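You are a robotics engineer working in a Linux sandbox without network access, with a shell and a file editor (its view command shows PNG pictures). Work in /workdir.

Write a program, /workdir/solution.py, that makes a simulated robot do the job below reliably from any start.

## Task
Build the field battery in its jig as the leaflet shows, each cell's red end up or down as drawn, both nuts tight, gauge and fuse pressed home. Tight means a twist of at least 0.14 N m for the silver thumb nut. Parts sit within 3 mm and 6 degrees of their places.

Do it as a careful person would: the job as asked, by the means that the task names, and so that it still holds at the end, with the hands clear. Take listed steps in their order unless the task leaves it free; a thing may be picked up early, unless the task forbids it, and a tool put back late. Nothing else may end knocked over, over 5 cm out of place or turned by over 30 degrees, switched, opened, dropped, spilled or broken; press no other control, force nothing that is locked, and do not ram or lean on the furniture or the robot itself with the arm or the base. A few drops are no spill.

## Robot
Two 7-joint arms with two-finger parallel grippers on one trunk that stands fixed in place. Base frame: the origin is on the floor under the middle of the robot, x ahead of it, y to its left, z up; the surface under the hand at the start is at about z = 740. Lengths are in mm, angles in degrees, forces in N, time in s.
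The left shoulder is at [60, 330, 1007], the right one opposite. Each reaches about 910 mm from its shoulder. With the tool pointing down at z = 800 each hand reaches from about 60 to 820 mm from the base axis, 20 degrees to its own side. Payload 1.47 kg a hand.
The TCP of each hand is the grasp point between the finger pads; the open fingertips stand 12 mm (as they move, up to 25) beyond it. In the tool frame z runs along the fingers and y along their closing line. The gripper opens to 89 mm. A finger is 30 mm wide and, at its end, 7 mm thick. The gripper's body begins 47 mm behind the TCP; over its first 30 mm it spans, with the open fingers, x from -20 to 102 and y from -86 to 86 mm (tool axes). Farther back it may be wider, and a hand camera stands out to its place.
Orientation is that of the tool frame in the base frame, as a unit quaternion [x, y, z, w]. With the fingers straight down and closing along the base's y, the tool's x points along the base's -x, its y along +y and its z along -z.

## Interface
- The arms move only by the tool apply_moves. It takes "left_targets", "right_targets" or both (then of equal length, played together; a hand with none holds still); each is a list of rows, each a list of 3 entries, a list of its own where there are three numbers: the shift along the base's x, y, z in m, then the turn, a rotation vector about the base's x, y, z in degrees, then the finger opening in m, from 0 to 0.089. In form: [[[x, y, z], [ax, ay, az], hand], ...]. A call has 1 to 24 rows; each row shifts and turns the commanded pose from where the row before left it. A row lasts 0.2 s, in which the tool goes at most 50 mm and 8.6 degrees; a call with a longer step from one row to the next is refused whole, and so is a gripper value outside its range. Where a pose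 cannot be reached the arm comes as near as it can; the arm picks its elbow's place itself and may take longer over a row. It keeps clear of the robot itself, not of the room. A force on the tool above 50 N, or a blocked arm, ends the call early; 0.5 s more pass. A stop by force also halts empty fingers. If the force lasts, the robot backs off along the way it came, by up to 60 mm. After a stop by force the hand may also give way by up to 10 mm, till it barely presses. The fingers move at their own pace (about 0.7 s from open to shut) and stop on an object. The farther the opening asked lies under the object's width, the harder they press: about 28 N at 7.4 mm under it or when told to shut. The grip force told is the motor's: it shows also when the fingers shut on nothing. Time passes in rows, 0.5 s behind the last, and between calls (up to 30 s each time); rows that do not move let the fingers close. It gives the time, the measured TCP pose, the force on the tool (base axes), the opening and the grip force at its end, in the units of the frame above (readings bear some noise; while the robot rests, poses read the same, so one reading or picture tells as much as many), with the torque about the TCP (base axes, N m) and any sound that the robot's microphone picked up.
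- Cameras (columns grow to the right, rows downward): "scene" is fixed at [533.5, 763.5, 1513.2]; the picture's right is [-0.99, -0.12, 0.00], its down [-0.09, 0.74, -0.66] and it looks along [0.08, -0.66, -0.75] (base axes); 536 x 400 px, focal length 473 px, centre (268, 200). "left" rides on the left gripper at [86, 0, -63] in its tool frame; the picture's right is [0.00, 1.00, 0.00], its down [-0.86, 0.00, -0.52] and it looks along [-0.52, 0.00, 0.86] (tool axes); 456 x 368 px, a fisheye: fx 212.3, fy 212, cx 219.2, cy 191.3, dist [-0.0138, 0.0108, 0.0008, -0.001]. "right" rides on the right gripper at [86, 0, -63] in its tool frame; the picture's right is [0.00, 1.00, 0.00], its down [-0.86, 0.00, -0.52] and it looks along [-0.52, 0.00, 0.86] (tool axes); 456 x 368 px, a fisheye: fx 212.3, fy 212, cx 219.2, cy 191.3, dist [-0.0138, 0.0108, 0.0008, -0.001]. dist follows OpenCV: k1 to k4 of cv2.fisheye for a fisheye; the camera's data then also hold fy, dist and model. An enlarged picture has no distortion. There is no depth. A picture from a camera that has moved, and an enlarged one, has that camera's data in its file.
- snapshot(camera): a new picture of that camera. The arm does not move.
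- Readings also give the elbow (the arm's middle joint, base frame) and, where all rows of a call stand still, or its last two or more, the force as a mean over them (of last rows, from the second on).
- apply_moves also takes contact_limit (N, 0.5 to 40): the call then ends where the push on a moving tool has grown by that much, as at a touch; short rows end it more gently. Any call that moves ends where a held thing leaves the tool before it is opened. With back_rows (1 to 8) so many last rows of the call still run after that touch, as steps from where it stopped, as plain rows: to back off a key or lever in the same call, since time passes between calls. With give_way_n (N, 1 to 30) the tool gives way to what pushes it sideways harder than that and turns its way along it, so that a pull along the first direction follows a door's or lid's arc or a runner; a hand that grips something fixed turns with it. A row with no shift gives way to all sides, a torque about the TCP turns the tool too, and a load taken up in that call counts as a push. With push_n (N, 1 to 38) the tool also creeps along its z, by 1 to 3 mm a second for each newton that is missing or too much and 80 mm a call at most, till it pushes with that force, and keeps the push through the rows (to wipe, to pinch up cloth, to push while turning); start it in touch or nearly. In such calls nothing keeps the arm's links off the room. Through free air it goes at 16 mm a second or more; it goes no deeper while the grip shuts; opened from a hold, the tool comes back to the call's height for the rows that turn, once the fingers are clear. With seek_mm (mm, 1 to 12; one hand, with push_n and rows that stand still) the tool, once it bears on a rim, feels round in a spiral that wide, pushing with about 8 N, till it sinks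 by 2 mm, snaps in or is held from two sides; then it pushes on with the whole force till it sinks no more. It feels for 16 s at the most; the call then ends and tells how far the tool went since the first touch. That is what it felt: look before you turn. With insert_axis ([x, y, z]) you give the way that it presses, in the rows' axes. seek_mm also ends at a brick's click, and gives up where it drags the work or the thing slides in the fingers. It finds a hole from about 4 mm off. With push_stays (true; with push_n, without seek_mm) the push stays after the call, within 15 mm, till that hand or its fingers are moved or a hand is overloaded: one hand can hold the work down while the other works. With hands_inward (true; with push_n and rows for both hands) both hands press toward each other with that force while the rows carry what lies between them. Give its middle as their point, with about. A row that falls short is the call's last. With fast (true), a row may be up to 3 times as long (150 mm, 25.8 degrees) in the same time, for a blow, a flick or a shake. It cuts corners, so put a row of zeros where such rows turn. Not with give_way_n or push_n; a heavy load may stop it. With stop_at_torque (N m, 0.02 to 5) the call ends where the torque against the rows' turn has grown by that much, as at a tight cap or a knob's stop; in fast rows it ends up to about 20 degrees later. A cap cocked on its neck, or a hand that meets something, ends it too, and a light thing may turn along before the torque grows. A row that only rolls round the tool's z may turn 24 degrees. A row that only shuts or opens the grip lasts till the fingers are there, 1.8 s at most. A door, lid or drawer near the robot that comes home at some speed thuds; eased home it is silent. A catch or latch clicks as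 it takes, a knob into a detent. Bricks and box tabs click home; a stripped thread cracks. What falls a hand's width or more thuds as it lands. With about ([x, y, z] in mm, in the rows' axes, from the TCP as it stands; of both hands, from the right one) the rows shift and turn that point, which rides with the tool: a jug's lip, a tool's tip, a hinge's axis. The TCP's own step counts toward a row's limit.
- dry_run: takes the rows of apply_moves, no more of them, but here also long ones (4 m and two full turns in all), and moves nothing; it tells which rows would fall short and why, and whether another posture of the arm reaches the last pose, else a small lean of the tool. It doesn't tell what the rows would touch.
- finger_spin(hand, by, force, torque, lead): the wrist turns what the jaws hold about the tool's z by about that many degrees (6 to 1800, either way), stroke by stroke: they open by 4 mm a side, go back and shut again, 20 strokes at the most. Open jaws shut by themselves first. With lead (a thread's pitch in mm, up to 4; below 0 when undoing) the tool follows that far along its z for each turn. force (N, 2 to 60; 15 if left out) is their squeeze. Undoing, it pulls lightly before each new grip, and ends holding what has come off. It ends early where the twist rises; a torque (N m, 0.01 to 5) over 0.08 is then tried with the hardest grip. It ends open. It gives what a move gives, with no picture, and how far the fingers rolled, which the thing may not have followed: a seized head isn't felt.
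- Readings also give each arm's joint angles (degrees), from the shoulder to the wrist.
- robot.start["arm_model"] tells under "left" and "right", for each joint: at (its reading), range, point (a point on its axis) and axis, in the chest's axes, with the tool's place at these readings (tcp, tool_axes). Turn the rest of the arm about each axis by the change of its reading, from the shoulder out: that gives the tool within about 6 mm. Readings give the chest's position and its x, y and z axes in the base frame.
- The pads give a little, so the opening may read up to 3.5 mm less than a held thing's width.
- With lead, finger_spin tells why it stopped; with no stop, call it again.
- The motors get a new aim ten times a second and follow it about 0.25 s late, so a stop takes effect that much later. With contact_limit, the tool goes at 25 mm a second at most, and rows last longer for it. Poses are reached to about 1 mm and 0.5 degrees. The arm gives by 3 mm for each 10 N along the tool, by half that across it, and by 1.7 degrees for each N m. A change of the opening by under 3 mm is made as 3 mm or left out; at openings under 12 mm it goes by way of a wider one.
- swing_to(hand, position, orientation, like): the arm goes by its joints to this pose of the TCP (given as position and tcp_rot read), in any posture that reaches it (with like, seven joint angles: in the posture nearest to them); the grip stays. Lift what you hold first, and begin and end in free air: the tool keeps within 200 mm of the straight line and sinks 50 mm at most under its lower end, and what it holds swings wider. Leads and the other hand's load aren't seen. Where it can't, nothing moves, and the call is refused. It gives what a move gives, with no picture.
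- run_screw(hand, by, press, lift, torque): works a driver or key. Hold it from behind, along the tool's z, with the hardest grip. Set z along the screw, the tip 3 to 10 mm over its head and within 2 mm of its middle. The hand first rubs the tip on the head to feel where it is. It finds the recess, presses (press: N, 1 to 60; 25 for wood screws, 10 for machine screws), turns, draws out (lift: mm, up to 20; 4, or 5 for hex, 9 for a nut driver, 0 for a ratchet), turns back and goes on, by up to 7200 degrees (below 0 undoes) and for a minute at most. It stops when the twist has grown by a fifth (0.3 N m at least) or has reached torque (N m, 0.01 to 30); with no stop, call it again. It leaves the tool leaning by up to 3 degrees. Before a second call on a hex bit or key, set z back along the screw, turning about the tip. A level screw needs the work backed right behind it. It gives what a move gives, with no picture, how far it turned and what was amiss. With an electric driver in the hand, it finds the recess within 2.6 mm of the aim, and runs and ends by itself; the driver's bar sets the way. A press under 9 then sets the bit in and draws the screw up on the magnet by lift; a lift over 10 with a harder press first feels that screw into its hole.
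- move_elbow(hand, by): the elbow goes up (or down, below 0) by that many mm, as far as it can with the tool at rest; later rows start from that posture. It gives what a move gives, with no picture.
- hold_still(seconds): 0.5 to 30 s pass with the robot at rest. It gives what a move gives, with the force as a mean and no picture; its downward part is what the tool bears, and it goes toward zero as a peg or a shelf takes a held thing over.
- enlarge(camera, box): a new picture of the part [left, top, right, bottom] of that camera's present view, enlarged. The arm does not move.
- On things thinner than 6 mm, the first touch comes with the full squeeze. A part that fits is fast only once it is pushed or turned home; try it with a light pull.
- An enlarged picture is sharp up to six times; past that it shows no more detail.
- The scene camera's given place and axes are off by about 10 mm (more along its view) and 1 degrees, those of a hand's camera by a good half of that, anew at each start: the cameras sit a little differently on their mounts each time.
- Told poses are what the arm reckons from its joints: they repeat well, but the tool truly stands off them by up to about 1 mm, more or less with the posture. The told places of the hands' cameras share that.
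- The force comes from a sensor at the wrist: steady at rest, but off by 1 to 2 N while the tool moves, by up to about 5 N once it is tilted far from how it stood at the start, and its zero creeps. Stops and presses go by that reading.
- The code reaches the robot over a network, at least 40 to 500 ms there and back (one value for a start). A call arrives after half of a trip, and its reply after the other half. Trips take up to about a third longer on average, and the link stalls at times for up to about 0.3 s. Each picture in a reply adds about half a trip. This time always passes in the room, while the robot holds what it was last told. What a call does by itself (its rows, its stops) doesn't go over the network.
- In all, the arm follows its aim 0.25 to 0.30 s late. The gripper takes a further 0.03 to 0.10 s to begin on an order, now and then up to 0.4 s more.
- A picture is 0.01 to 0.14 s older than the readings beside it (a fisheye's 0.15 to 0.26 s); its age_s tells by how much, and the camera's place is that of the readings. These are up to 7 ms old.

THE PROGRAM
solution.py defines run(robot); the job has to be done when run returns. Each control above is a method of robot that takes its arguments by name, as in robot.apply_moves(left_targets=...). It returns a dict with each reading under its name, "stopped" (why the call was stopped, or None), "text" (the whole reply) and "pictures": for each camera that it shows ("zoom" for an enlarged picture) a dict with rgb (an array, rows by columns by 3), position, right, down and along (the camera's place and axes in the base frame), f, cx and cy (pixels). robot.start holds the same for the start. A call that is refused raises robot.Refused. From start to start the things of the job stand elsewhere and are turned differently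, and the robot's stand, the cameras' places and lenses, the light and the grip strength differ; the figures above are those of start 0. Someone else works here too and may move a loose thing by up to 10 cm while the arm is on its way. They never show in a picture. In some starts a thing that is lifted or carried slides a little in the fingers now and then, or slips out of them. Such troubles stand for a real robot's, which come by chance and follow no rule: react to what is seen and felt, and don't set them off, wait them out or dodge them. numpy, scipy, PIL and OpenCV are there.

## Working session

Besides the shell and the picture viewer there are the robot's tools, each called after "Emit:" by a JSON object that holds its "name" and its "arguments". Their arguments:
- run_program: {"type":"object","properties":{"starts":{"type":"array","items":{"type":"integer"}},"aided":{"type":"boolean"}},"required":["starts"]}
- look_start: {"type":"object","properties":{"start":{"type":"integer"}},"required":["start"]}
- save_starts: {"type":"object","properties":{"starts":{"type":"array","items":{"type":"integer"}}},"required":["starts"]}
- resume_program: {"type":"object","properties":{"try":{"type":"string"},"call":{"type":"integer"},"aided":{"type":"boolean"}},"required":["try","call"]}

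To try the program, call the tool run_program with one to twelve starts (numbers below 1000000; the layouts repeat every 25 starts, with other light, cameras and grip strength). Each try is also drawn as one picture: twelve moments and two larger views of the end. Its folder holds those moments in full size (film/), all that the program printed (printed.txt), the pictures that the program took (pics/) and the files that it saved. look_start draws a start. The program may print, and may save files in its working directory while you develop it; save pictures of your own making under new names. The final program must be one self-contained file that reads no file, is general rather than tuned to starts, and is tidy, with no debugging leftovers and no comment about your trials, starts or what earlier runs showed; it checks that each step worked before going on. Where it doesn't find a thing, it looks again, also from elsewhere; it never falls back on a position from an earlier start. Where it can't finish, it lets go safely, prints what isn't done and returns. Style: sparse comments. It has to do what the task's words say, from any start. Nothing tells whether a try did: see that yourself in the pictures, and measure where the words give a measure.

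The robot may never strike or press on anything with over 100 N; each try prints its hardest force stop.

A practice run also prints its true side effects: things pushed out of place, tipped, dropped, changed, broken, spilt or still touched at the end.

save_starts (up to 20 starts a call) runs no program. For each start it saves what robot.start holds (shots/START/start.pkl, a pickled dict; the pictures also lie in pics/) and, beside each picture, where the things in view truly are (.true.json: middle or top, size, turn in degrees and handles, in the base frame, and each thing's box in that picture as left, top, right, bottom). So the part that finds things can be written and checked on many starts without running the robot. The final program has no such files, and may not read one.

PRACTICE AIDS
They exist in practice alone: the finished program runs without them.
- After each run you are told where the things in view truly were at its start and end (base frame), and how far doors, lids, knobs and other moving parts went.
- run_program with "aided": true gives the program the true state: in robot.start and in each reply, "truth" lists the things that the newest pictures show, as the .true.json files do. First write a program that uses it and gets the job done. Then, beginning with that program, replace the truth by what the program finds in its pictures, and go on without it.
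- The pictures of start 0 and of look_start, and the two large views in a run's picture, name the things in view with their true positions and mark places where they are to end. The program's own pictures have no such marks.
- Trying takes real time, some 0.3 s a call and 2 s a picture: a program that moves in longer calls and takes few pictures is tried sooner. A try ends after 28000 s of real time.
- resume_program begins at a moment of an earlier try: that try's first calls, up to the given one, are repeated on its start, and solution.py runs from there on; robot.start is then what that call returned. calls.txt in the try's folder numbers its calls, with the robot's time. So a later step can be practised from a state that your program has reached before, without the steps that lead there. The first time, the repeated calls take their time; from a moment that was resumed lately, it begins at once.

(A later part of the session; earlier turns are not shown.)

```bash
cd /workdir && cat tr.py && python tr.py 028 2>&1 | head -150
```

```text
"tr.py run [starts]: only the lines with events"
import sys,glob,pickle,re
for d in sorted(glob.glob(f'/workdir/runs/{int(sys.argv[1]):03d}_*'),key=lambda d:int(d.split('start')[-1])):
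    if len(sys.argv)>2 and d.split('start')[-1] not in sys.argv[2:]: continue
    L=pickle.load(open(d+'/log.pkl','rb')); T=L.get('text','').split('\n'); print('==',d.split('/')[-1],round(L['marks'][-1]['wall']))
    for i,l in enumerate(T):
        nxt=T[i+1] if i+1<len(T) else ''
        if re.search('TROUBLE|GAVE|SLID|SEEK|search|Trace|Error|put down',l) or re.match('TROUBLE|GAVE',nxt) or len(re.findall(r' t-?\d',l))>5:
            l=re.sub(r'(-?[\d.]+:-?\d+/\d+ )+(-?[\d.]+:-?\d+/\d+ )',r'..\2',l); l=re.sub(r'truth \d+','',l); l=re.sub(r'( t-?[\d.]+( m[\d.]+)?){6,}',lambda m:f' taps*{m.group(0).count(" t")}',l); l=re.sub(r'/[01]\.\d\b','',l)
            print('  ',l.replace('0.','.')[:330])
== 028_start51 3201
   pick fuse left 5.4 tilt 30 @717 s.95 r.25 s.94 s.93 s.82 put down m.77 end -.3 
== 028_start52 4192
   pick cell left 2.7 tilt 20 @82 s.97 r.52 s.93 s.97 s.93 
   TROUBLE the cell slipped out of the fingers @100 cel2.30 
   pick cell left 2.7 tilt 20 @104 s.97 r.46 s.96 s.96 s.90 
   TROUBLE the cell slipped out of the fingers @119 cel2.30 
   pick cell left 2.4 tilt 30 @147 s.96 r.39 s.95 s.96 s.94 m.63 SLID .93 [-.5 -.   1.1] [-.  . -.] a.96 m.96 a.84 in -4.0 end .0 s.96 
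   pick cell left 5.6 tilt 70 @251 s.95 r.43 s.92 
   TROUBLE something is in the way to the cell @256 cel2.23 
   pick cell left 7.1 tilt 60 @262 s.94 r.49 s.92 s.88 s.85 put down m.90 end .6 
   pick cell left 7.0 tilt 70 @326 s.96 r.44 s.93 
   TROUBLE something is in the way to the cell @335 cel2.22 
   pick cell left 7.0 tilt 70 @341 s.96 r.40 s.93 
   TROUBLE something is in the way to the cell @346 cel2.13 
   pick cell left 7.0 tilt 70 @352 s.91 r.30 s.93 
   TROUBLE something is in the way to the cell @357 cel2.21 
   pick cell left 7.0 tilt 70 @363 s.95 r.42 s.89 s.87 s.84 REFUSED NOSWING m.89 a.93 m.93 a.91 in -1.2 SEEK [ .2 -.6 -1.9] end -1.8 s.87 
   pick lid right 6.0 tilt 20 @492 s.91 s.95 s.91 s.91 m.88 a.89 taps*6 end -.1 s.97 
== 028_start53 4309
   pick cell left 2.7 tilt 20 @82 s.96 r.36 s.91 s.92 s.63 m.59 SLID .88 [ .3 -.   .4] [. . .] a.87 m.78 a.79 in -4.3 end .4 s.96 
   pick cell left 2.4 tilt 30 @110 s.95 r.28 s.93 s.90 s.63 m.91 a.90 m.92 a.75 in -1.9 SEEK [-1.3 -.3 -.7] end -.5 s.95 
   pick nut left 3.0 tilt 10 @438 REFUSED s.90 s.00 
   TROUBLE the nut is not where it was @447 nut1.99 
   pick nut left 2.9 tilt 10 @452 s.88 s.73 s.69 s.62 
   TROUBLE the nut slipped out of the fingers @465 nut2.11 
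   pick nut left 2.9 tilt 10 @470 s.90 s.72 s.67 s.62 m.93 a.78 m.93 a.84 in -.9 SEEK [ 1.6  .5 -.8] end -.7 s.67 
   pick nut left 3.6 tilt 30 @494 s.92 s.78 s.70 s.71 m.91 a.71 m.91 a.58 in -1.8 SEEK [ 1.1  1.  -1.3] end -1.3 s.79 
   pick gauge right 3.1 tilt 10 @771 s.92 r1.16 s.86 s.85 s.86 m.90 a.70 m.83 SLID .95 [ .2  .  -. ] [ .  2. -.] a.78 ..4.1:19/3 s.92 ..5.6:25/3 
   pick fuse right 5.1 tilt 0 @833 s.93 r.21 s.92 s.93 s.85 m.66 SLID .9 [-.9  .   .1] [ .  . -.] a.85 m.89 a.87 ..2.8:19/2 s.95 ..3.2:25/1 
== 028_start54 3427
   pick frame right 3.3 tilt 20 @316 s.98 s.97 s.96 s.96 m.96 a.90 taps*8 end .0 s.94 
   pick black block right 5.0 tilt 10 @416 s.97 s.82 s.83 s.87 m.74 SLID .92 [-.7 -.   .5] [ . -1. -.] a.83 m.91 a.88 in -3.6 end .6 s.94 
== 028_start59 3417
   pick frame right 3.4 tilt 20 @306 s.97 s.98 s.92 s.94 m.96 a.94 t.1 t.0 end 4.0 m.63 SLID .93 [-.9  .   3.3] [-.  .  .] a.94 t.1 t-.3 end 1.4 s.96 
   pick red block left 6.6 tilt 30 @342 s.96 s.96 s.96 s.89 m.58 SLID .92 [-.8  .   1.5] [ .  . -.] a.84 m.90 a.85 in -3.8 end .1 s.95 
   pick black block right 5.1 tilt 10 @392 s.97 s.97 s.97 s.87 m.70 SLID .84 [-1.  -.1  .6] [-. -1. -.] a.85 m.87 a.76 in -4.0 end -.4 s.78 
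   pick nut left 3.6 tilt 30 @476 s.91 s.75 s.74 s.79 
   TROUBLE the nut slipped out of the fingers @489 nut2.14 
   nut left 5 110 @748 s.77 s.77 wrung 24 .21 27.9 
   TROUBLE there is no way to bring a gauge to its place @771 
   search @771 gau2.06 fus2.40 
   TROUBLE there is no way to bring a gauge to its place @798 
   search @798 gau2.09 fus2.40 
   TROUBLE there is no way to bring a gauge to its place @825 
   search @825 gau2.10 fus2.42 
   TROUBLE there is no way to bring a gauge to its place @852 
   search @852 gau2.10 fus2.43 
   TROUBLE there is no way to bring a gauge to its place @879 
   search @879 gau2.09 fus2.40 
   TROUBLE there is no way to bring a gauge to its place @906 
   GAVE UP there is no way to bring a gauge to its place @906 
== 028_start60 4131
   pick cell right 2.9 tilt 30 @60 s.86 r.29 s.88 s.90 s.82 m.71 SLID .92 [-1.2  .1  1.7] [ . -.  .] a.90 m.91 a.86 in -4.2 end .0 s.76 
   pick cell right 2.0 tilt 20 @115 s.92 r.30 s.88 s.85 s.84 m.93 a.97 m.92 a.89 in -1.6 SEEK [ .8  .9 -.5] end -.3 s.87 
   pick cell left 4.1 tilt 40 @172 s.91 r.53 s.83 s.77 s.80 m.53 SLID .87 [-.1 -.1  .8] [. . .] a.83 m.90 a.88 in -3.7 end 1.6 s.83 
   pick cell left 13.3 tilt 20 @221 s.69 r.14 s.71 s.76 s.70 m.50 a.60 m.48 SLID .58 [-.4  .  -.2] [ . -.  .] a.67 in -3.9 end -3.9 s.71 
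   pick cell left 1.1 tilt 0 @245 s.86 r.32 s.77 s.75 s.73 
   TROUBLE the cell slipped out of the fingers @258 cel1.80 
   pick cell left 5.9 tilt 20 @262 s.88 r.56 s.84 s.87 s.88 m.91 a.74 m.90 a.77 in 17.1 SEEK [ 6.  -2.9 29.8] end 29.9 m.58 SLID .79 [ 3.1 -.  -1.3] [-. -1. -.] a.76 m.85 a.78 in 14.7 SEEK [ 5.2 -5.5 27.3] end 27.3 m.59 SLID .73 [-.2 -.  -1. ] [-. -1. -.] a.78 m.72 a.83 in 15.0 SEEK [1.8 .7 5.8] end 5.7 s.72 
   pick frame right 3.4 tilt 20 @307 s.95 s.94 s.93 s.95 
   TROUBLE the frame slipped out of the fingers @324 fra1.84 
   pick fuse right 5.0 tilt 20 @850 s.91 r.26 s.94 s.90 s.86 put down m.75 SLID .87 [-.1  .1  .1] [ .  2. -.] end .1 
== 028_start62 62
   cal .98 [1.6, 2.3, 7.9] [.4, -.4, .1] cal .56 [1.0, -5.3, .8] [-.1, .2, -.1] cal .55 [9.1, -7.5, 1.1] [-.6, .3, -1.0] cal .52 [-4.9, -11.7, -2.5] [-1.3, .2, 1.2] 
   GAVE UP the left camera does not show its fingers clearly @20 
== 028_start63 4049
   pick blue block right 6.1 tilt 30 @355 s.80 s.13 
   TROUBLE the blue block is not where it was @359 blu2.38 
   pick lid right 6.1 tilt 20 @410 s.93 s.91 s.92 s.87 m.87 a.85 t-.2 t2.9 m.85 t1.6 m.85 t-.4 end 7.1 m.88 a.81 t-.0 t.1 end .2 s.94 
   pick nut left 3.0 tilt 10 @454 s.88 s.68 s.62 s.69 m.88 a.72 m.89 a.76 in -2.0 SEEK [-1.8  .2 -1.2] end -1.3 s.61 
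   pick nut left 3.6 tilt 30 @482 s.93 s.75 s.69 s.66 m.89 a.82 m.90 a.82 in -1.1 SEEK [-.6  .1 -.5] end -.5 s.68 
   pick gauge right 5.3 tilt 60 @765 s.89 r1.15 s.84 s.83 s.78 m.80 SLID .94 [-1.1  .   1. ] [-. -1.  .] a.87 m.96 a.88 ..1.5:20/1 s.98 NOSWING ..6.0:25/0 
== 028_start64 3889
   pick cell left 4.2 tilt 20 @188 s.87 r.54 s.77 s.93 s.79 m.69 SLID .89 [-.2  .   .2] [. 1. .] a.93 m.86 a.86 in -3.7 end -.2 s.97 
   pick cell left 1.6 tilt 10 @217 s.94 r.40 s.86 s.87 s.84 m.48 SLID .61 [-1.   .  -.3] [ . -2.  .] NOSWING h.79 h.74 h.76 m.94 a.94 m.93 a.89 in -2.5 SEEK [-.5  .6 -2.1] end -2.1 s.96 
   pick red block left 5.6 tilt 20 @336 s.96 s.02 
   TROUBLE the red block is not where it was @344 red2.27 
   pick black block right 5.1 tilt 10 @406 s.96 s.96 s.95 s.91 m.68 SLID .8 [-.2  .1 -.6] [-. -2. -.] a.85 m.67 SLID .86 [-.2 -.   .8] [-.  2.  .] a.76 in -4.2 end -.6 s.81 
   pick gauge right 4.4 tilt 10 @753 s.97 r1.19 s.98 s.96 s.72 m.38 SLID .91 [-.2  .   2.7] [ .  2. -.] a.69 m.87 a.85 ..3.9:19/0 s.80 ..5.8:24/2 
   pick fuse right 15.9 tilt 0 @817 s.95 r.27 s.93 s.94 s.85 m.93 a.76 m.95 a.77 ..6.5:19/2 m.93 a.71 m.94 a.85 ..6.6:20/2 m.96 a.70 m.91 a.86 ..6.7:20/2 
   TROUBLE the fuse does not go into its place @897 put down m.88 end .0 
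== 028_start66 1230
   pick cell left 2.5 tilt 20 @134 s.94 r.31 s.86 s.91 s.91 m.94 a.96 m.86 a.87 in -1.9 SEEK [-1.   .1 -.5] end -.4 s.93 
   pick cell left 1.1 tilt 0 @259 s.97 r.28 s.95 s.92 s.87 m.46 h.60 h.64 h.53 m.60 a.89 m.63 a.86 in -4.7 end -4.6 s.29 UNSEEN cel1.88 
   TROUBLE the cell did not stay in its place @313 
   pick cell right 5.3 tilt 20 @313 s.68 r-.22 
   TROUBLE the cell lies the other way round @315 
   pick cell right 2.6 tilt 10 @315 s.72 r-.39 
   TROUBLE the cell lies the other way round @318 
   pick cell right 5.4 tilt 20 @318 s.71 r-.14 
   TROUBLE the cell lies the other way round @321 
   pick cell right 2.6 tilt 10 @321 s.65 r-.38 
   TROUBLE the cell lies the other way round @324 
   pick cell right 5.3 tilt 20 @324 s.64 r-.20 
   TROUBLE the cell lies the other way round @327 
   GAVE UP the cell lies the other way round @327 
== 028_start67 3610
   pick cell left 2.4 tilt 20 @141 s.96 r.25 s.97 s.97 s.90 m.74 SLID .92 [-.3  .   1.2] [-. -. -.] a.97 m.94 a.90 in -4.2 end -.4 s.97 
   pick cell left 4.1 tilt 30 @169 s.95 r.71 s.93 s.97 s.78 
   TROUBLE the cell slipped out of the fingers @181 cel1.68 
   pick cell left 2.1 tilt 20 @234 s.95 r.38 s.94 s.95 s.83 
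   TROUBLE the cell slipped out of the fingers @248 cel2.22 
   pick cell left 8.4 tilt 60 @302 s.82 r.47 s.91 s.85 s.91 
   TROUBLE the cell slipped out of the fingers @319 cel2.22 
   pick cell left 8.4 tilt 60 @324 s.83 r.46 s.92 s.93 s.86 
   TROUBLE the cell slipped out of the fingers @336 cel2.23 
   pick cell left 8.4 tilt 60 @342 s.89 r.44 s.90 s.95 s.91 
   TROUBLE the cell slipped out of the fingers @354 cel2.23 
   pick frame right 3.5 tilt 30 @384 s.99 s.26 
   TROUBLE the frame is not where it was @392 fra1.76 
   pick red block right 7.2 tilt 40 @429 s.74 s.86 s.87 s.88 m.96 a.76 m.60 SLID .9 [-2.   .   2.4] [-.  .  .] a.75 in -4.3 end .2 s.96 
   pick black block right 5.1 tilt 20 @475 s.94 s.82 s.81 s.85 m.77 SLID .96 [-.3  .   .1] [-. -.  .] a.77 m.95 a.70 in -3.8 end .2 s.94 
   pick nut left 3.2 tilt 20 @550 s.94 s.74 s.68 s.76 
   TROUBLE the nut slipped out of the fingers @563 nut2.02 
   pick nut left 3.3 tilt 20 @568 s.94 s.70 s.61 s.77 m.84 a.79 m.84 a.79 in -2.1 SEEK [ 1.4 -.7 -1.6] end -1.9 s.73 
   pick fuse right 8.3 tilt 0 @877 s.92 r.03 s.95 s.92 s.81 REFUSED REFUSED REFUSED REFUSED REFUSED REFUSED NOSWING m.75 SLID .94 [-.6 -.   . ] [-.  1.  .] a.83 m.95 a.82 ..2.9:19/1 s.94 ..4.4:25/2 
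== 028_start68 4192
   pick cell right 2.2 tilt 10 @55 s.94 r.40 s.94 s.95 s.71 m.81 a.92 m.83 a.76 in -.6 SEEK [ .5  .2 -.1] end -.1 s.85 
   pick gauge right 4.3 tilt 30 @711 s.63 r1.15 s.51 s.54 s.56 m.91 a.67 m.91 a.60 ..-.2:15/0 m.46 SLID .72 [ .9 -.  -.2] [-. -1.  .] a.72 m.72 a.72 ...2:19/1 s.83 ..5.4:24/1 
   pick fuse right 1.2 tilt 0 @791 s.81 r.21 s.73 s.68 s.70 REFUSED REFUSED REFUSED REFUSED REFUSED REFUSED NOSWING m.81 SLID .92 [-1.1  .1  .8] [-.  2.  .] a.76 m.94 a.87 ..2.6:19/1 s.95 ..4.3:24/2 
```

```bash
cd /workdir && cat src/d_arm.py src/h_hand.py
```

```text
# ---------------------------------------------------------------- the arms

OPEN = 89.0
REACH = 642.0
CAMERA = Pose([86.2, 0, -63.1], rot([0, -31.1, 0]) @ rot([0, 0, 90]))


class Trouble(Exception):
    pass


class Refusal(Trouble):
    pass


class Slipped(Trouble):
    def __init__(self, part):
        super().__init__(f"the {part.kind.name} slipped out of the fingers")
        self.part = part


class Link:
    """Passes calls to the robot and keeps the newest readings."""

    def __init__(self, robot):
        self.robot, self.state = robot, dict(robot.start)

    def call(self, name, **arguments):
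        try:
            reply = getattr(self.robot, name)(**arguments)
        except self.robot.Refused as refusal:
            raise Refusal(f"{name} was refused: {refusal}")
        if "left_position" in reply:
            self.state = reply
        return reply


class Arm:
    def __init__(self, link, side):
        self.link, self.side = link, side
        self.sign = 1 if side == "left" else -1
        start = link.robot.start
        model = start["arm_model"][side]
        chest = Pose(start["chest position"], Rotation.from_matrix(np.array(start["chest axes"]).T).as_matrix())
        self.q_ref = np.array(model["at"])
        self.low, self.high = np.array(model["range"]).T
        self.points, self.axes = chest @ model["point"], unit(np.array(model["axis"]) @ chest.R.T)
        self.tcp_ref = chest @ Pose(model["tcp"], Rotation.from_matrix(np.array(model["tool_axes"]).T).as_matrix())
        self.shoulder = self.points[0]
        self.camera, self.lens = CAMERA, start["pictures"][side]
        self.opening = OPEN
        self.load = None
        self.aim = self.pose

    def reading(self, name):
        return np.array(self.link.state[f"{self.side}_{name}"], float)

    @property
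    def pose(self):
        return Pose(self.reading("position"), Rotation.from_quat(self.reading("tcp_rot")).as_matrix())

    @property
    def width(self):
        return float(self.reading("gripper_width"))

    @property
    def force(self):
        return self.reading("mean force" if self.side + "_mean force" in self.link.state else "wrist_force")

    def carried(self, pose=None):
        return Thing(self.load.kind, (pose or self.pose) @ self.load.hold.inv)

    def forward(self, q):
        turns = Rotation.from_rotvec(self.axes * np.radians(q - self.q_ref)[:, None]).as_matrix()
        R, t, points, axes = np.eye(3), np.zeros(3), np.empty((7, 3)), np.empty((7, 3))
        for i in range(7):
            points[i], axes[i] = R @ self.points[i] + t, R @ self.axes[i]
            t = t + R @ (self.points[i] - turns[i] @ self.points[i])
            R = R @ turns[i]
        return Pose(t, R) @ self.tcp_ref, points, axes

    def stretch(self, pose):
        """Least distance from the shoulder to the wrist's centre; the arm is straight at 649."""
        s = pose.inv @ self.shoulder + [0, 0, 247]
        return float(np.hypot(np.hypot(s[0], s[1]) - 76, s[2]))

    def attitude(self, pose):
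        """The tool's lean from the vertical (a rotation vector), and its twist from camera-outward."""
        lean = unit(np.cross(-Z, pose.R[:, 2])) * between(-Z, pose.R[:, 2])
        return lean, wrap(azimuth(rot(-lean) @ pose.R[:, 0]) - azimuth(pose.p - self.shoulder))

    def within_reach(self, pose):
        return 200 < self.stretch(pose) < REACH and abs(self.attitude(pose)[1]) < 160

    def posture(self, pose):
        """Joint angles with the elbow up that reach the pose, or None."""
        heading = azimuth(pose.p - 247 * pose.R[:, 2] - self.shoulder)
        lean = np.degrees(np.arcsin(np.clip(pose.R[:, 2] @ rot([0, 0, heading]) @ X, -1, 1)))
        liked = np.array([-self.sign * heading, 20, 0, 95, 0, 65 - lean, self.sign * self.attitude(pose)[1]])
        q = liked.copy()
        for i in range(40):
            now, points, axes = self.forward(q)
            error = np.r_[(pose.p - now.p) / 300, np.radians(rotvec(pose.R @ now.R.T))]
            if i > 8 and norm(error) < 1e-3:
                return q
            J = np.r_[np.cross(axes, now.p - points).T / 300, axes.T]
            Ji = J.T @ np.linalg.inv(J @ J.T + 1e-4 * np.eye(6))
            step = np.degrees(Ji @ error) + (i < 8) * 0.4 * (np.eye(7) - Ji @ J) @ (liked - q)
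            q = np.clip(q + step * min(1, 25 / max(abs(step).max(), 1e-9)), self.low + 10, self.high - 10)
        return None

    def glide(self, a, b):
        """Poses on the way from a to b that never wind the wrist past its end."""
        (lean_a, twist_a), (lean_b, twist_b) = self.attitude(a), self.attitude(b)
        head_a, head_b = azimuth(a.p - self.shoulder), azimuth(b.p - self.shoulder)
        turn = twist_b - twist_a + wrap(head_b - head_a)
        n = int(max(norm(b.p - a.p) / 40, np.hypot(norm(lean_b - lean_a), turn) / 7.5)) + 1
        return [Pose(a.p + s * (b.p - a.p), rot(lean_a + s * (lean_b - lean_a)) @ tool(a.p, head_a + twist_a + s * turn).R)
                for s in np.arange(1, n + 1) / n]

    def rows(self, path, step=45.0, turn=8.4):
        rows, at = [], self.aim
        for goal in path:
            d, w = goal.p - at.p, rotvec(goal.R @ at.R.T)
            n = int(max(norm(d) / step, norm(w) / turn)) + 1
            rows += [[(d / n / 1000).tolist(), (w / n).tolist(), self.opening / 1000]] * n
            at = goal
        return rows

    def still(self, n):
        return [[[0, 0, 0], [0, 0, 0], self.opening / 1000]] * n

    def play(self, rows, loaded=False, **options):
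        """Run the rows and keep track of the commanded pose; a loaded arm does not stand at it."""
        for i in range(0, len(rows), 24):
            reply = self.link.call("apply_moves", **{self.side + "_targets": rows[i:i + 24]}, **options)
            for shift, turn, _ in rows[i:i + 24]:
                self.aim = Pose(self.aim.p + 1000 * np.array(shift), rot(turn) @ self.aim.R)
            if reply["stopped"] or "push_n" in options:
                self.aim = self.pose
                break
            if not loaded:
                off = self.aim.inv @ self.pose
                self.aim = self.aim.nudged(np.r_[off.p, rotvec(off.R)] * (0.25 if self.at(self.aim, 1.5) else 1))
        self.check_grip()
        return reply

    def check_grip(self):
        if self.load and self.width < self.load.width - 3:
            part, self.load = self.carried(), None
            raise Slipped(part)

    def move(self, *path, step=45.0, rest=0, **options):
        return self.play(self.rows(path, step) + self.still(rest), **options)

    def at(self, pose, within=3.0):
        return norm(self.pose.p - pose.p) < within and norm(rotvec(self.pose.R @ pose.R.T)) < within

    def grip(self, opening):
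        self.opening = float(np.clip(opening, 0, OPEN))
        self.play(self.still(1), loaded=True)

    def close_on(self, width):
        """Grip hard; true if the fingers meet something of that width."""
        self.grip(width - 12)
        self.play(self.still(2), loaded=True)
        return abs(self.width - width + 1) < 3

    def bear_down(self, force, deepest):
        """Push straight down with this force, yielding sideways, then ease off; true if the force came."""
        self.play(self.still(3), loaded=True)
        free, push = self.force, np.zeros(3)
        for _ in range(20):
            if push[2] < force and self.pose.p[2] > deepest:
                self.move(self.aim.shifted([*0.25 * push[:2], -np.clip(0.3 * (force - push[2]), 1, 3)]), rest=3, loaded=True)
                push = self.force - free
                log(f"{self.pose.p[2] - deepest:.1f}:{push[2]:.0f}/{norm(push[:2]):.0f}")
        self.move(self.pose, step=4, rest=2, loaded=True)
        return push[2] >= force

    def is_anchored(self, force):
        """Try what the fingers hold with a light pull."""
        start = self.pose
        self.move(start, rest=2, loaded=True)
        held = self.move(start.shifted(Z * 2.5 * force), step=0.5, loaded=True, contact_limit=force)["stopped"]
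        self.move(start, loaded=True)
        return bool(held)

    def let_go(self, opening):
        self.load = None
        self.grip(opening)

    def swing_way(self, posture):
        """The tool's poses as the joints go straight to this posture."""
        now = self.reading("joint angles")
        return [self.forward(now + s * (posture - now))[0] for s in np.linspace(0, 1, 25)]

    def swing(self, pose, posture):
        self.link.call("swing_to", hand=self.side, position=pose.p.tolist(),
                       orientation=Rotation.from_matrix(pose.R).as_quat().tolist(), like=posture.tolist())
        self.aim = self.pose
        self.check_grip()

    def view(self, picture):
        return View(picture, self.pose @ self.camera, [Thing(hand_kind(round(self.width + 1), False), self.pose)])

    def snapshot(self):
        return self.view(self.link.call("snapshot", camera=self.side)["pictures"][self.side])

    def zoom(self, points, margin=6):
        """An enlarged picture that holds these points as far as the camera sees them."""
        h, w = self.lens["rgb"].shape[:2]
        uv = np.clip(self.view(self.lens).project(np.atleast_2d(points)), 20, [w - 20, h - 20])
        middle, half = (uv.min(0) + uv.max(0)) / 2, np.maximum((uv.max(0) - uv.min(0)) / 2 + margin, 35)
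        box = np.clip(np.r_[middle - half, middle + half], 0, [w, h, w, h])
        return self.view(self.link.call("enlarge", camera=self.side, box=[int(round(b)) for b in box])["pictures"]["zoom"])

# ---------------------------------------------------------------- handling parts

def total(route):
    return sum(plan.cost for plan in route)


class Handling(Bench):
    def route(self, thing, goal, others):
        """One plan that takes the thing to the goal, or two that meet in mid-air; None if there is neither."""
        pick, place = pick_station(thing, others), place_station(goal, others)
        routes = [[cheapest(self.arms, grasps(thing), [pick, place])]]
        if thing.kind is CELL and thing.pose.R[2, 2] * goal.pose.R[2, 2] < -0.5:
            routes = [[cheapest([arm], grasps(thing), [pick]), cheapest([self.other(arm)], grasps(goal), [place])]
                      for arm in self.arms]
        return min((route for route in routes if all(route)), key=total, default=None)

    def choose(self, goal):
        """The loose part that gets to the goal most easily, and its route; None if none gets there at one go."""
        for likeness in (1, 0, -1):
            routes = [(thing, self.route(thing, goal, self.things(but=thing))) for thing in self.loose
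                      if thing.kind is goal.kind and round(thing.pose.R[2, 2] * goal.pose.R[2, 2]) == likeness]
            if any(route for _, route in routes):
                return min((r for r in routes if r[1]), key=lambda r: total(r[1]))
        return None

    def free_places(self, kind, others, most):
        """Poses in which a part can rest on bare table, the handiest places first."""
        cloud = np.concatenate([other.cloud for other in others])
        cloud = cloud[cloud[:, 2] < TABLE + 80, :2]
        spots = (self.frame @ grid((-400, 261), (-240, 61), 0, 20.0)).reshape(-1, 3)
        room = np.array([np.linalg.norm(cloud - spot[:2], axis=1).min() for spot in spots]) - norm(kind.size[:2]) / 2
        cost = np.linalg.norm(spots - [540, 0, TABLE], axis=1) + 8 * np.maximum(0, 45 - room)
        cost[room < 8] = NEVER
        for _ in range(most):
            if cost.min() < NEVER:
                spot = spots[cost.argmin()]
                cost[np.linalg.norm(spots - spot, axis=1) < 70] = NEVER
                yield [kind.resting(rest, *spot[:2], yaw) for rest in kind.rests for yaw in range(0, 360, 45)]

    def detour(self, goal):
        """A loose part and a plan that lays it down where it has a route to the goal."""
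        for thing in (t for t in self.loose if t.kind is goal.kind):
            others = self.things(but=thing)
            pick, holds, found = pick_station(thing, others), grasps(thing), []
            for poses in self.free_places(thing.kind, others, 6):
                for staged in (Thing(thing.kind, pose) for pose in poses):
                    plan = cheapest(self.arms, holds, [pick, pick_station(staged, others)])
                    onward = plan and self.route(staged, goal, others)
                    if onward:
                        found.append([plan, *onward])
                if found:
                    return thing, min(found, key=total)[0]
        self.loose = [t for t in self.loose if t.kind is not goal.kind]
        raise Trouble(f"there is no way to bring a {goal.kind.name} to its place")

    def sight(self, arm, thing, span):
        """Measure a thing again from where the hand now is; returns the picture, or None if it is not there."""
        view, covers = take_grey(arm.zoom(thing.cloud, 6 + 2 * span), self.frame), self.things(but=thing)
        turns = [0] if stands_round(thing) else np.linspace(-span, span, 9)
        seen = sweep(view, Thing(thing.kind, thing.pose), turns, span, covers)
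        settle([view], seen, (5, 5, 0, 0, 0, 5), (6, 4, 3, 2), covers)
        log(f"s{agreement([view], seen, covers, 2):.2f}")
        if agreement([view], seen, covers, 2) < 0.45:
            return None
        thing.pose = seen.pose
        return view

    def pick(self, plan, thing):
        arm, grasp, stop = plan.arm, plan.grasp, plan.stops[0]
        thing.pose, arm.opening = stop.part, stop.opening
        pose = thing.pose @ grasp.hold
        log("\npick", thing.kind.name, arm.side, round(plan.cost, 1), "tilt", round(between(pose.R[:, 2], -Z)))
        self.travel(arm, raised(pose))
        self.loose.remove(thing)
        self.lost = thing
        clearance = thing.middle[2] + thing.extent[2] / 2 + 8 - hand(pose, stop.opening).bottom
        for span, upper, lower in ((7, clearance + 15, clearance), (2.5, clearance, 3), (2, 3, 2)):
            view = self.sight(arm, thing, span)
            if not view:
                raise Trouble(f"the {thing.kind.name} is not where it was")
            turned = span > 5 and thing.kind in (CELL, GAUGE, FUSE) and other_way_round(view, thing, self.things())
            if turned:
                self.loose.append(turned)
                self.lost = None
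                raise Trouble(f"the {thing.kind.name} lies the other way round")
            pose = thing.pose @ grasp.hold
            arm.move(pose.shifted(Z * upper), pose.shifted(Z * lower), rest=2, contact_limit=6)
            if not arm.at(pose.shifted(Z * lower)):
                raise Trouble(f"something is in the way to the {thing.kind.name}")
        if arm.move(pose, step=1, contact_limit=3)["stopped"]:
            arm.move(arm.aim.shifted(Z * 1.2))
        view = arm.close_on(grasp.width) and self.sight(arm, thing, 2)
        if not view:
            arm.grip(stop.opening)
            raise Trouble(f"the fingers missed the {thing.kind.name}")
        arm.load = Load(arm, thing, view)
        self.lost = None
        arm.move(arm.aim.shifted(Z * 20), step=10)
        self.rise(arm)

    def lower(self, arm, pose):
        """Let the held part down until it bears; returns how far that is above the tool's `pose`."""
        if arm.pose.p[2] - pose.p[2] > 4:
            arm.move(arm.aim.shifted(Z * (pose.p[2] + 3 - arm.pose.p[2])), step=2.5, contact_limit=5)
        if arm.pose.p[2] - pose.p[2] < 4.5:
            arm.move(arm.aim.shifted(Z * (pose.p[2] - 4 - arm.pose.p[2])), step=1, contact_limit=3)
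        log("end", round(arm.pose.p[2] - pose.p[2], 1))
        return arm.pose.p[2] - pose.p[2]

    def put_down(self, arm, stop):
        log("put down")
        self.travel(arm, self.above(arm, stop.part @ arm.load.hold))
        arm.load.check(arm.zoom(arm.carried().cloud))
        arm.move((stop.part @ arm.load.hold).shifted(Z * 15), step=20)
        self.lower(arm, stop.part @ arm.load.hold)
        self.loose.append(Thing(arm.load.kind, stop.part))
        arm.let_go(stop.opening)
        self.rise(arm)

    def lay_aside(self, arm):
        """Lay whatever the hand holds on a free part of the table."""
        kind, others = arm.load.kind, self.things()
        for poses in self.free_places(kind, others, 12):
            stations = [pick_station(Thing(kind, pose.shifted(Z * lift) @ turn), others)
                        for pose in poses for turn in kind.likenesses()[:2] for lift in (0, 6)]
            plans = [cheapest([arm], [Grasp(arm.load.hold, arm.width + 1, 0)], [station]) for station in stations]
            if any(plans):
                return self.put_down(arm, min(filter(None, plans), key=lambda plan: plan.cost).stops[0])
        raise Trouble(f"there is no place to lay the {kind.name} down")

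    def empty(self, arm):
        """Lay the hand's load aside or, failing that, set it down right below."""
        if arm.load:
            with suppress(Trouble):
                self.lay_aside(arm)
        if arm.load:
            arm.move(arm.pose.shifted(Z * (TABLE - 3 - arm.carried().bottom)), step=4, contact_limit=3)
            arm.let_go(arm.width + 12)
            self.rise(arm)

    def hand_over(self, giver, taker, grasp):
        """Pass a cell from one hand to the other, which takes it by its other end."""
        points = sorted((self.frame @ [x, -110, 250] for x in range(-150, 251, 50)), key=lambda p: abs(p[1]))
        found = next(filter(None, (meeting(giver, giver.load.hold, taker, grasp.hold, p) for p in points[:4])), None)
        if not found:
            raise Trouble("the hands cannot meet")
        given, taken = found
        self.travel(giver, given @ giver.load.hold)
        giver.load.check(giver.zoom(giver.carried().cloud))
        away = unit(given.R[:, 2] * (grasp.hold.p - CELL.middle)[2])
        cell = Thing(CELL, giver.carried().pose @ given.inv @ taken)
        taker.opening = 34
        self.travel(taker, (cell.pose @ grasp.hold).shifted(110 * away), False)

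        def measure(span):
            view, covers = taker.zoom(cell.cloud, 6 + 2 * span), [hand(giver.pose, giver.width + 1)]
            sweep(view, cell, [0], span, covers, view.pose.R)
            settle([view], cell, (2, 2, 0.5, 1, 1, 0), (8, 6, 4, 3, 2), covers, cell.pose.R)
            log(f"h{agreement([view], cell, covers, 2):.2f}")
            return view

        try:
            for distance, span in ((35, 6), (0, 2)):
                taker.move((cell.pose @ grasp.hold).shifted(distance * away), rest=2, contact_limit=6)
                giver.check_grip()
                measure(span)
            taker.move(cell.pose @ grasp.hold)
            if not taker.close_on(grasp.width):
                raise Trouble("the other hand missed the cell")
        except Trouble:
            taker.grip(34)
            taker.move(taker.pose.shifted(110 * away), step=20)
            raise
        giver.let_go(34)
        giver.play(giver.still(2), loaded=True)
        taker.load = Load(taker, cell, measure(3))
        giver.move(giver.pose.shifted(-110 * away), step=20)
        self.park(giver)
```

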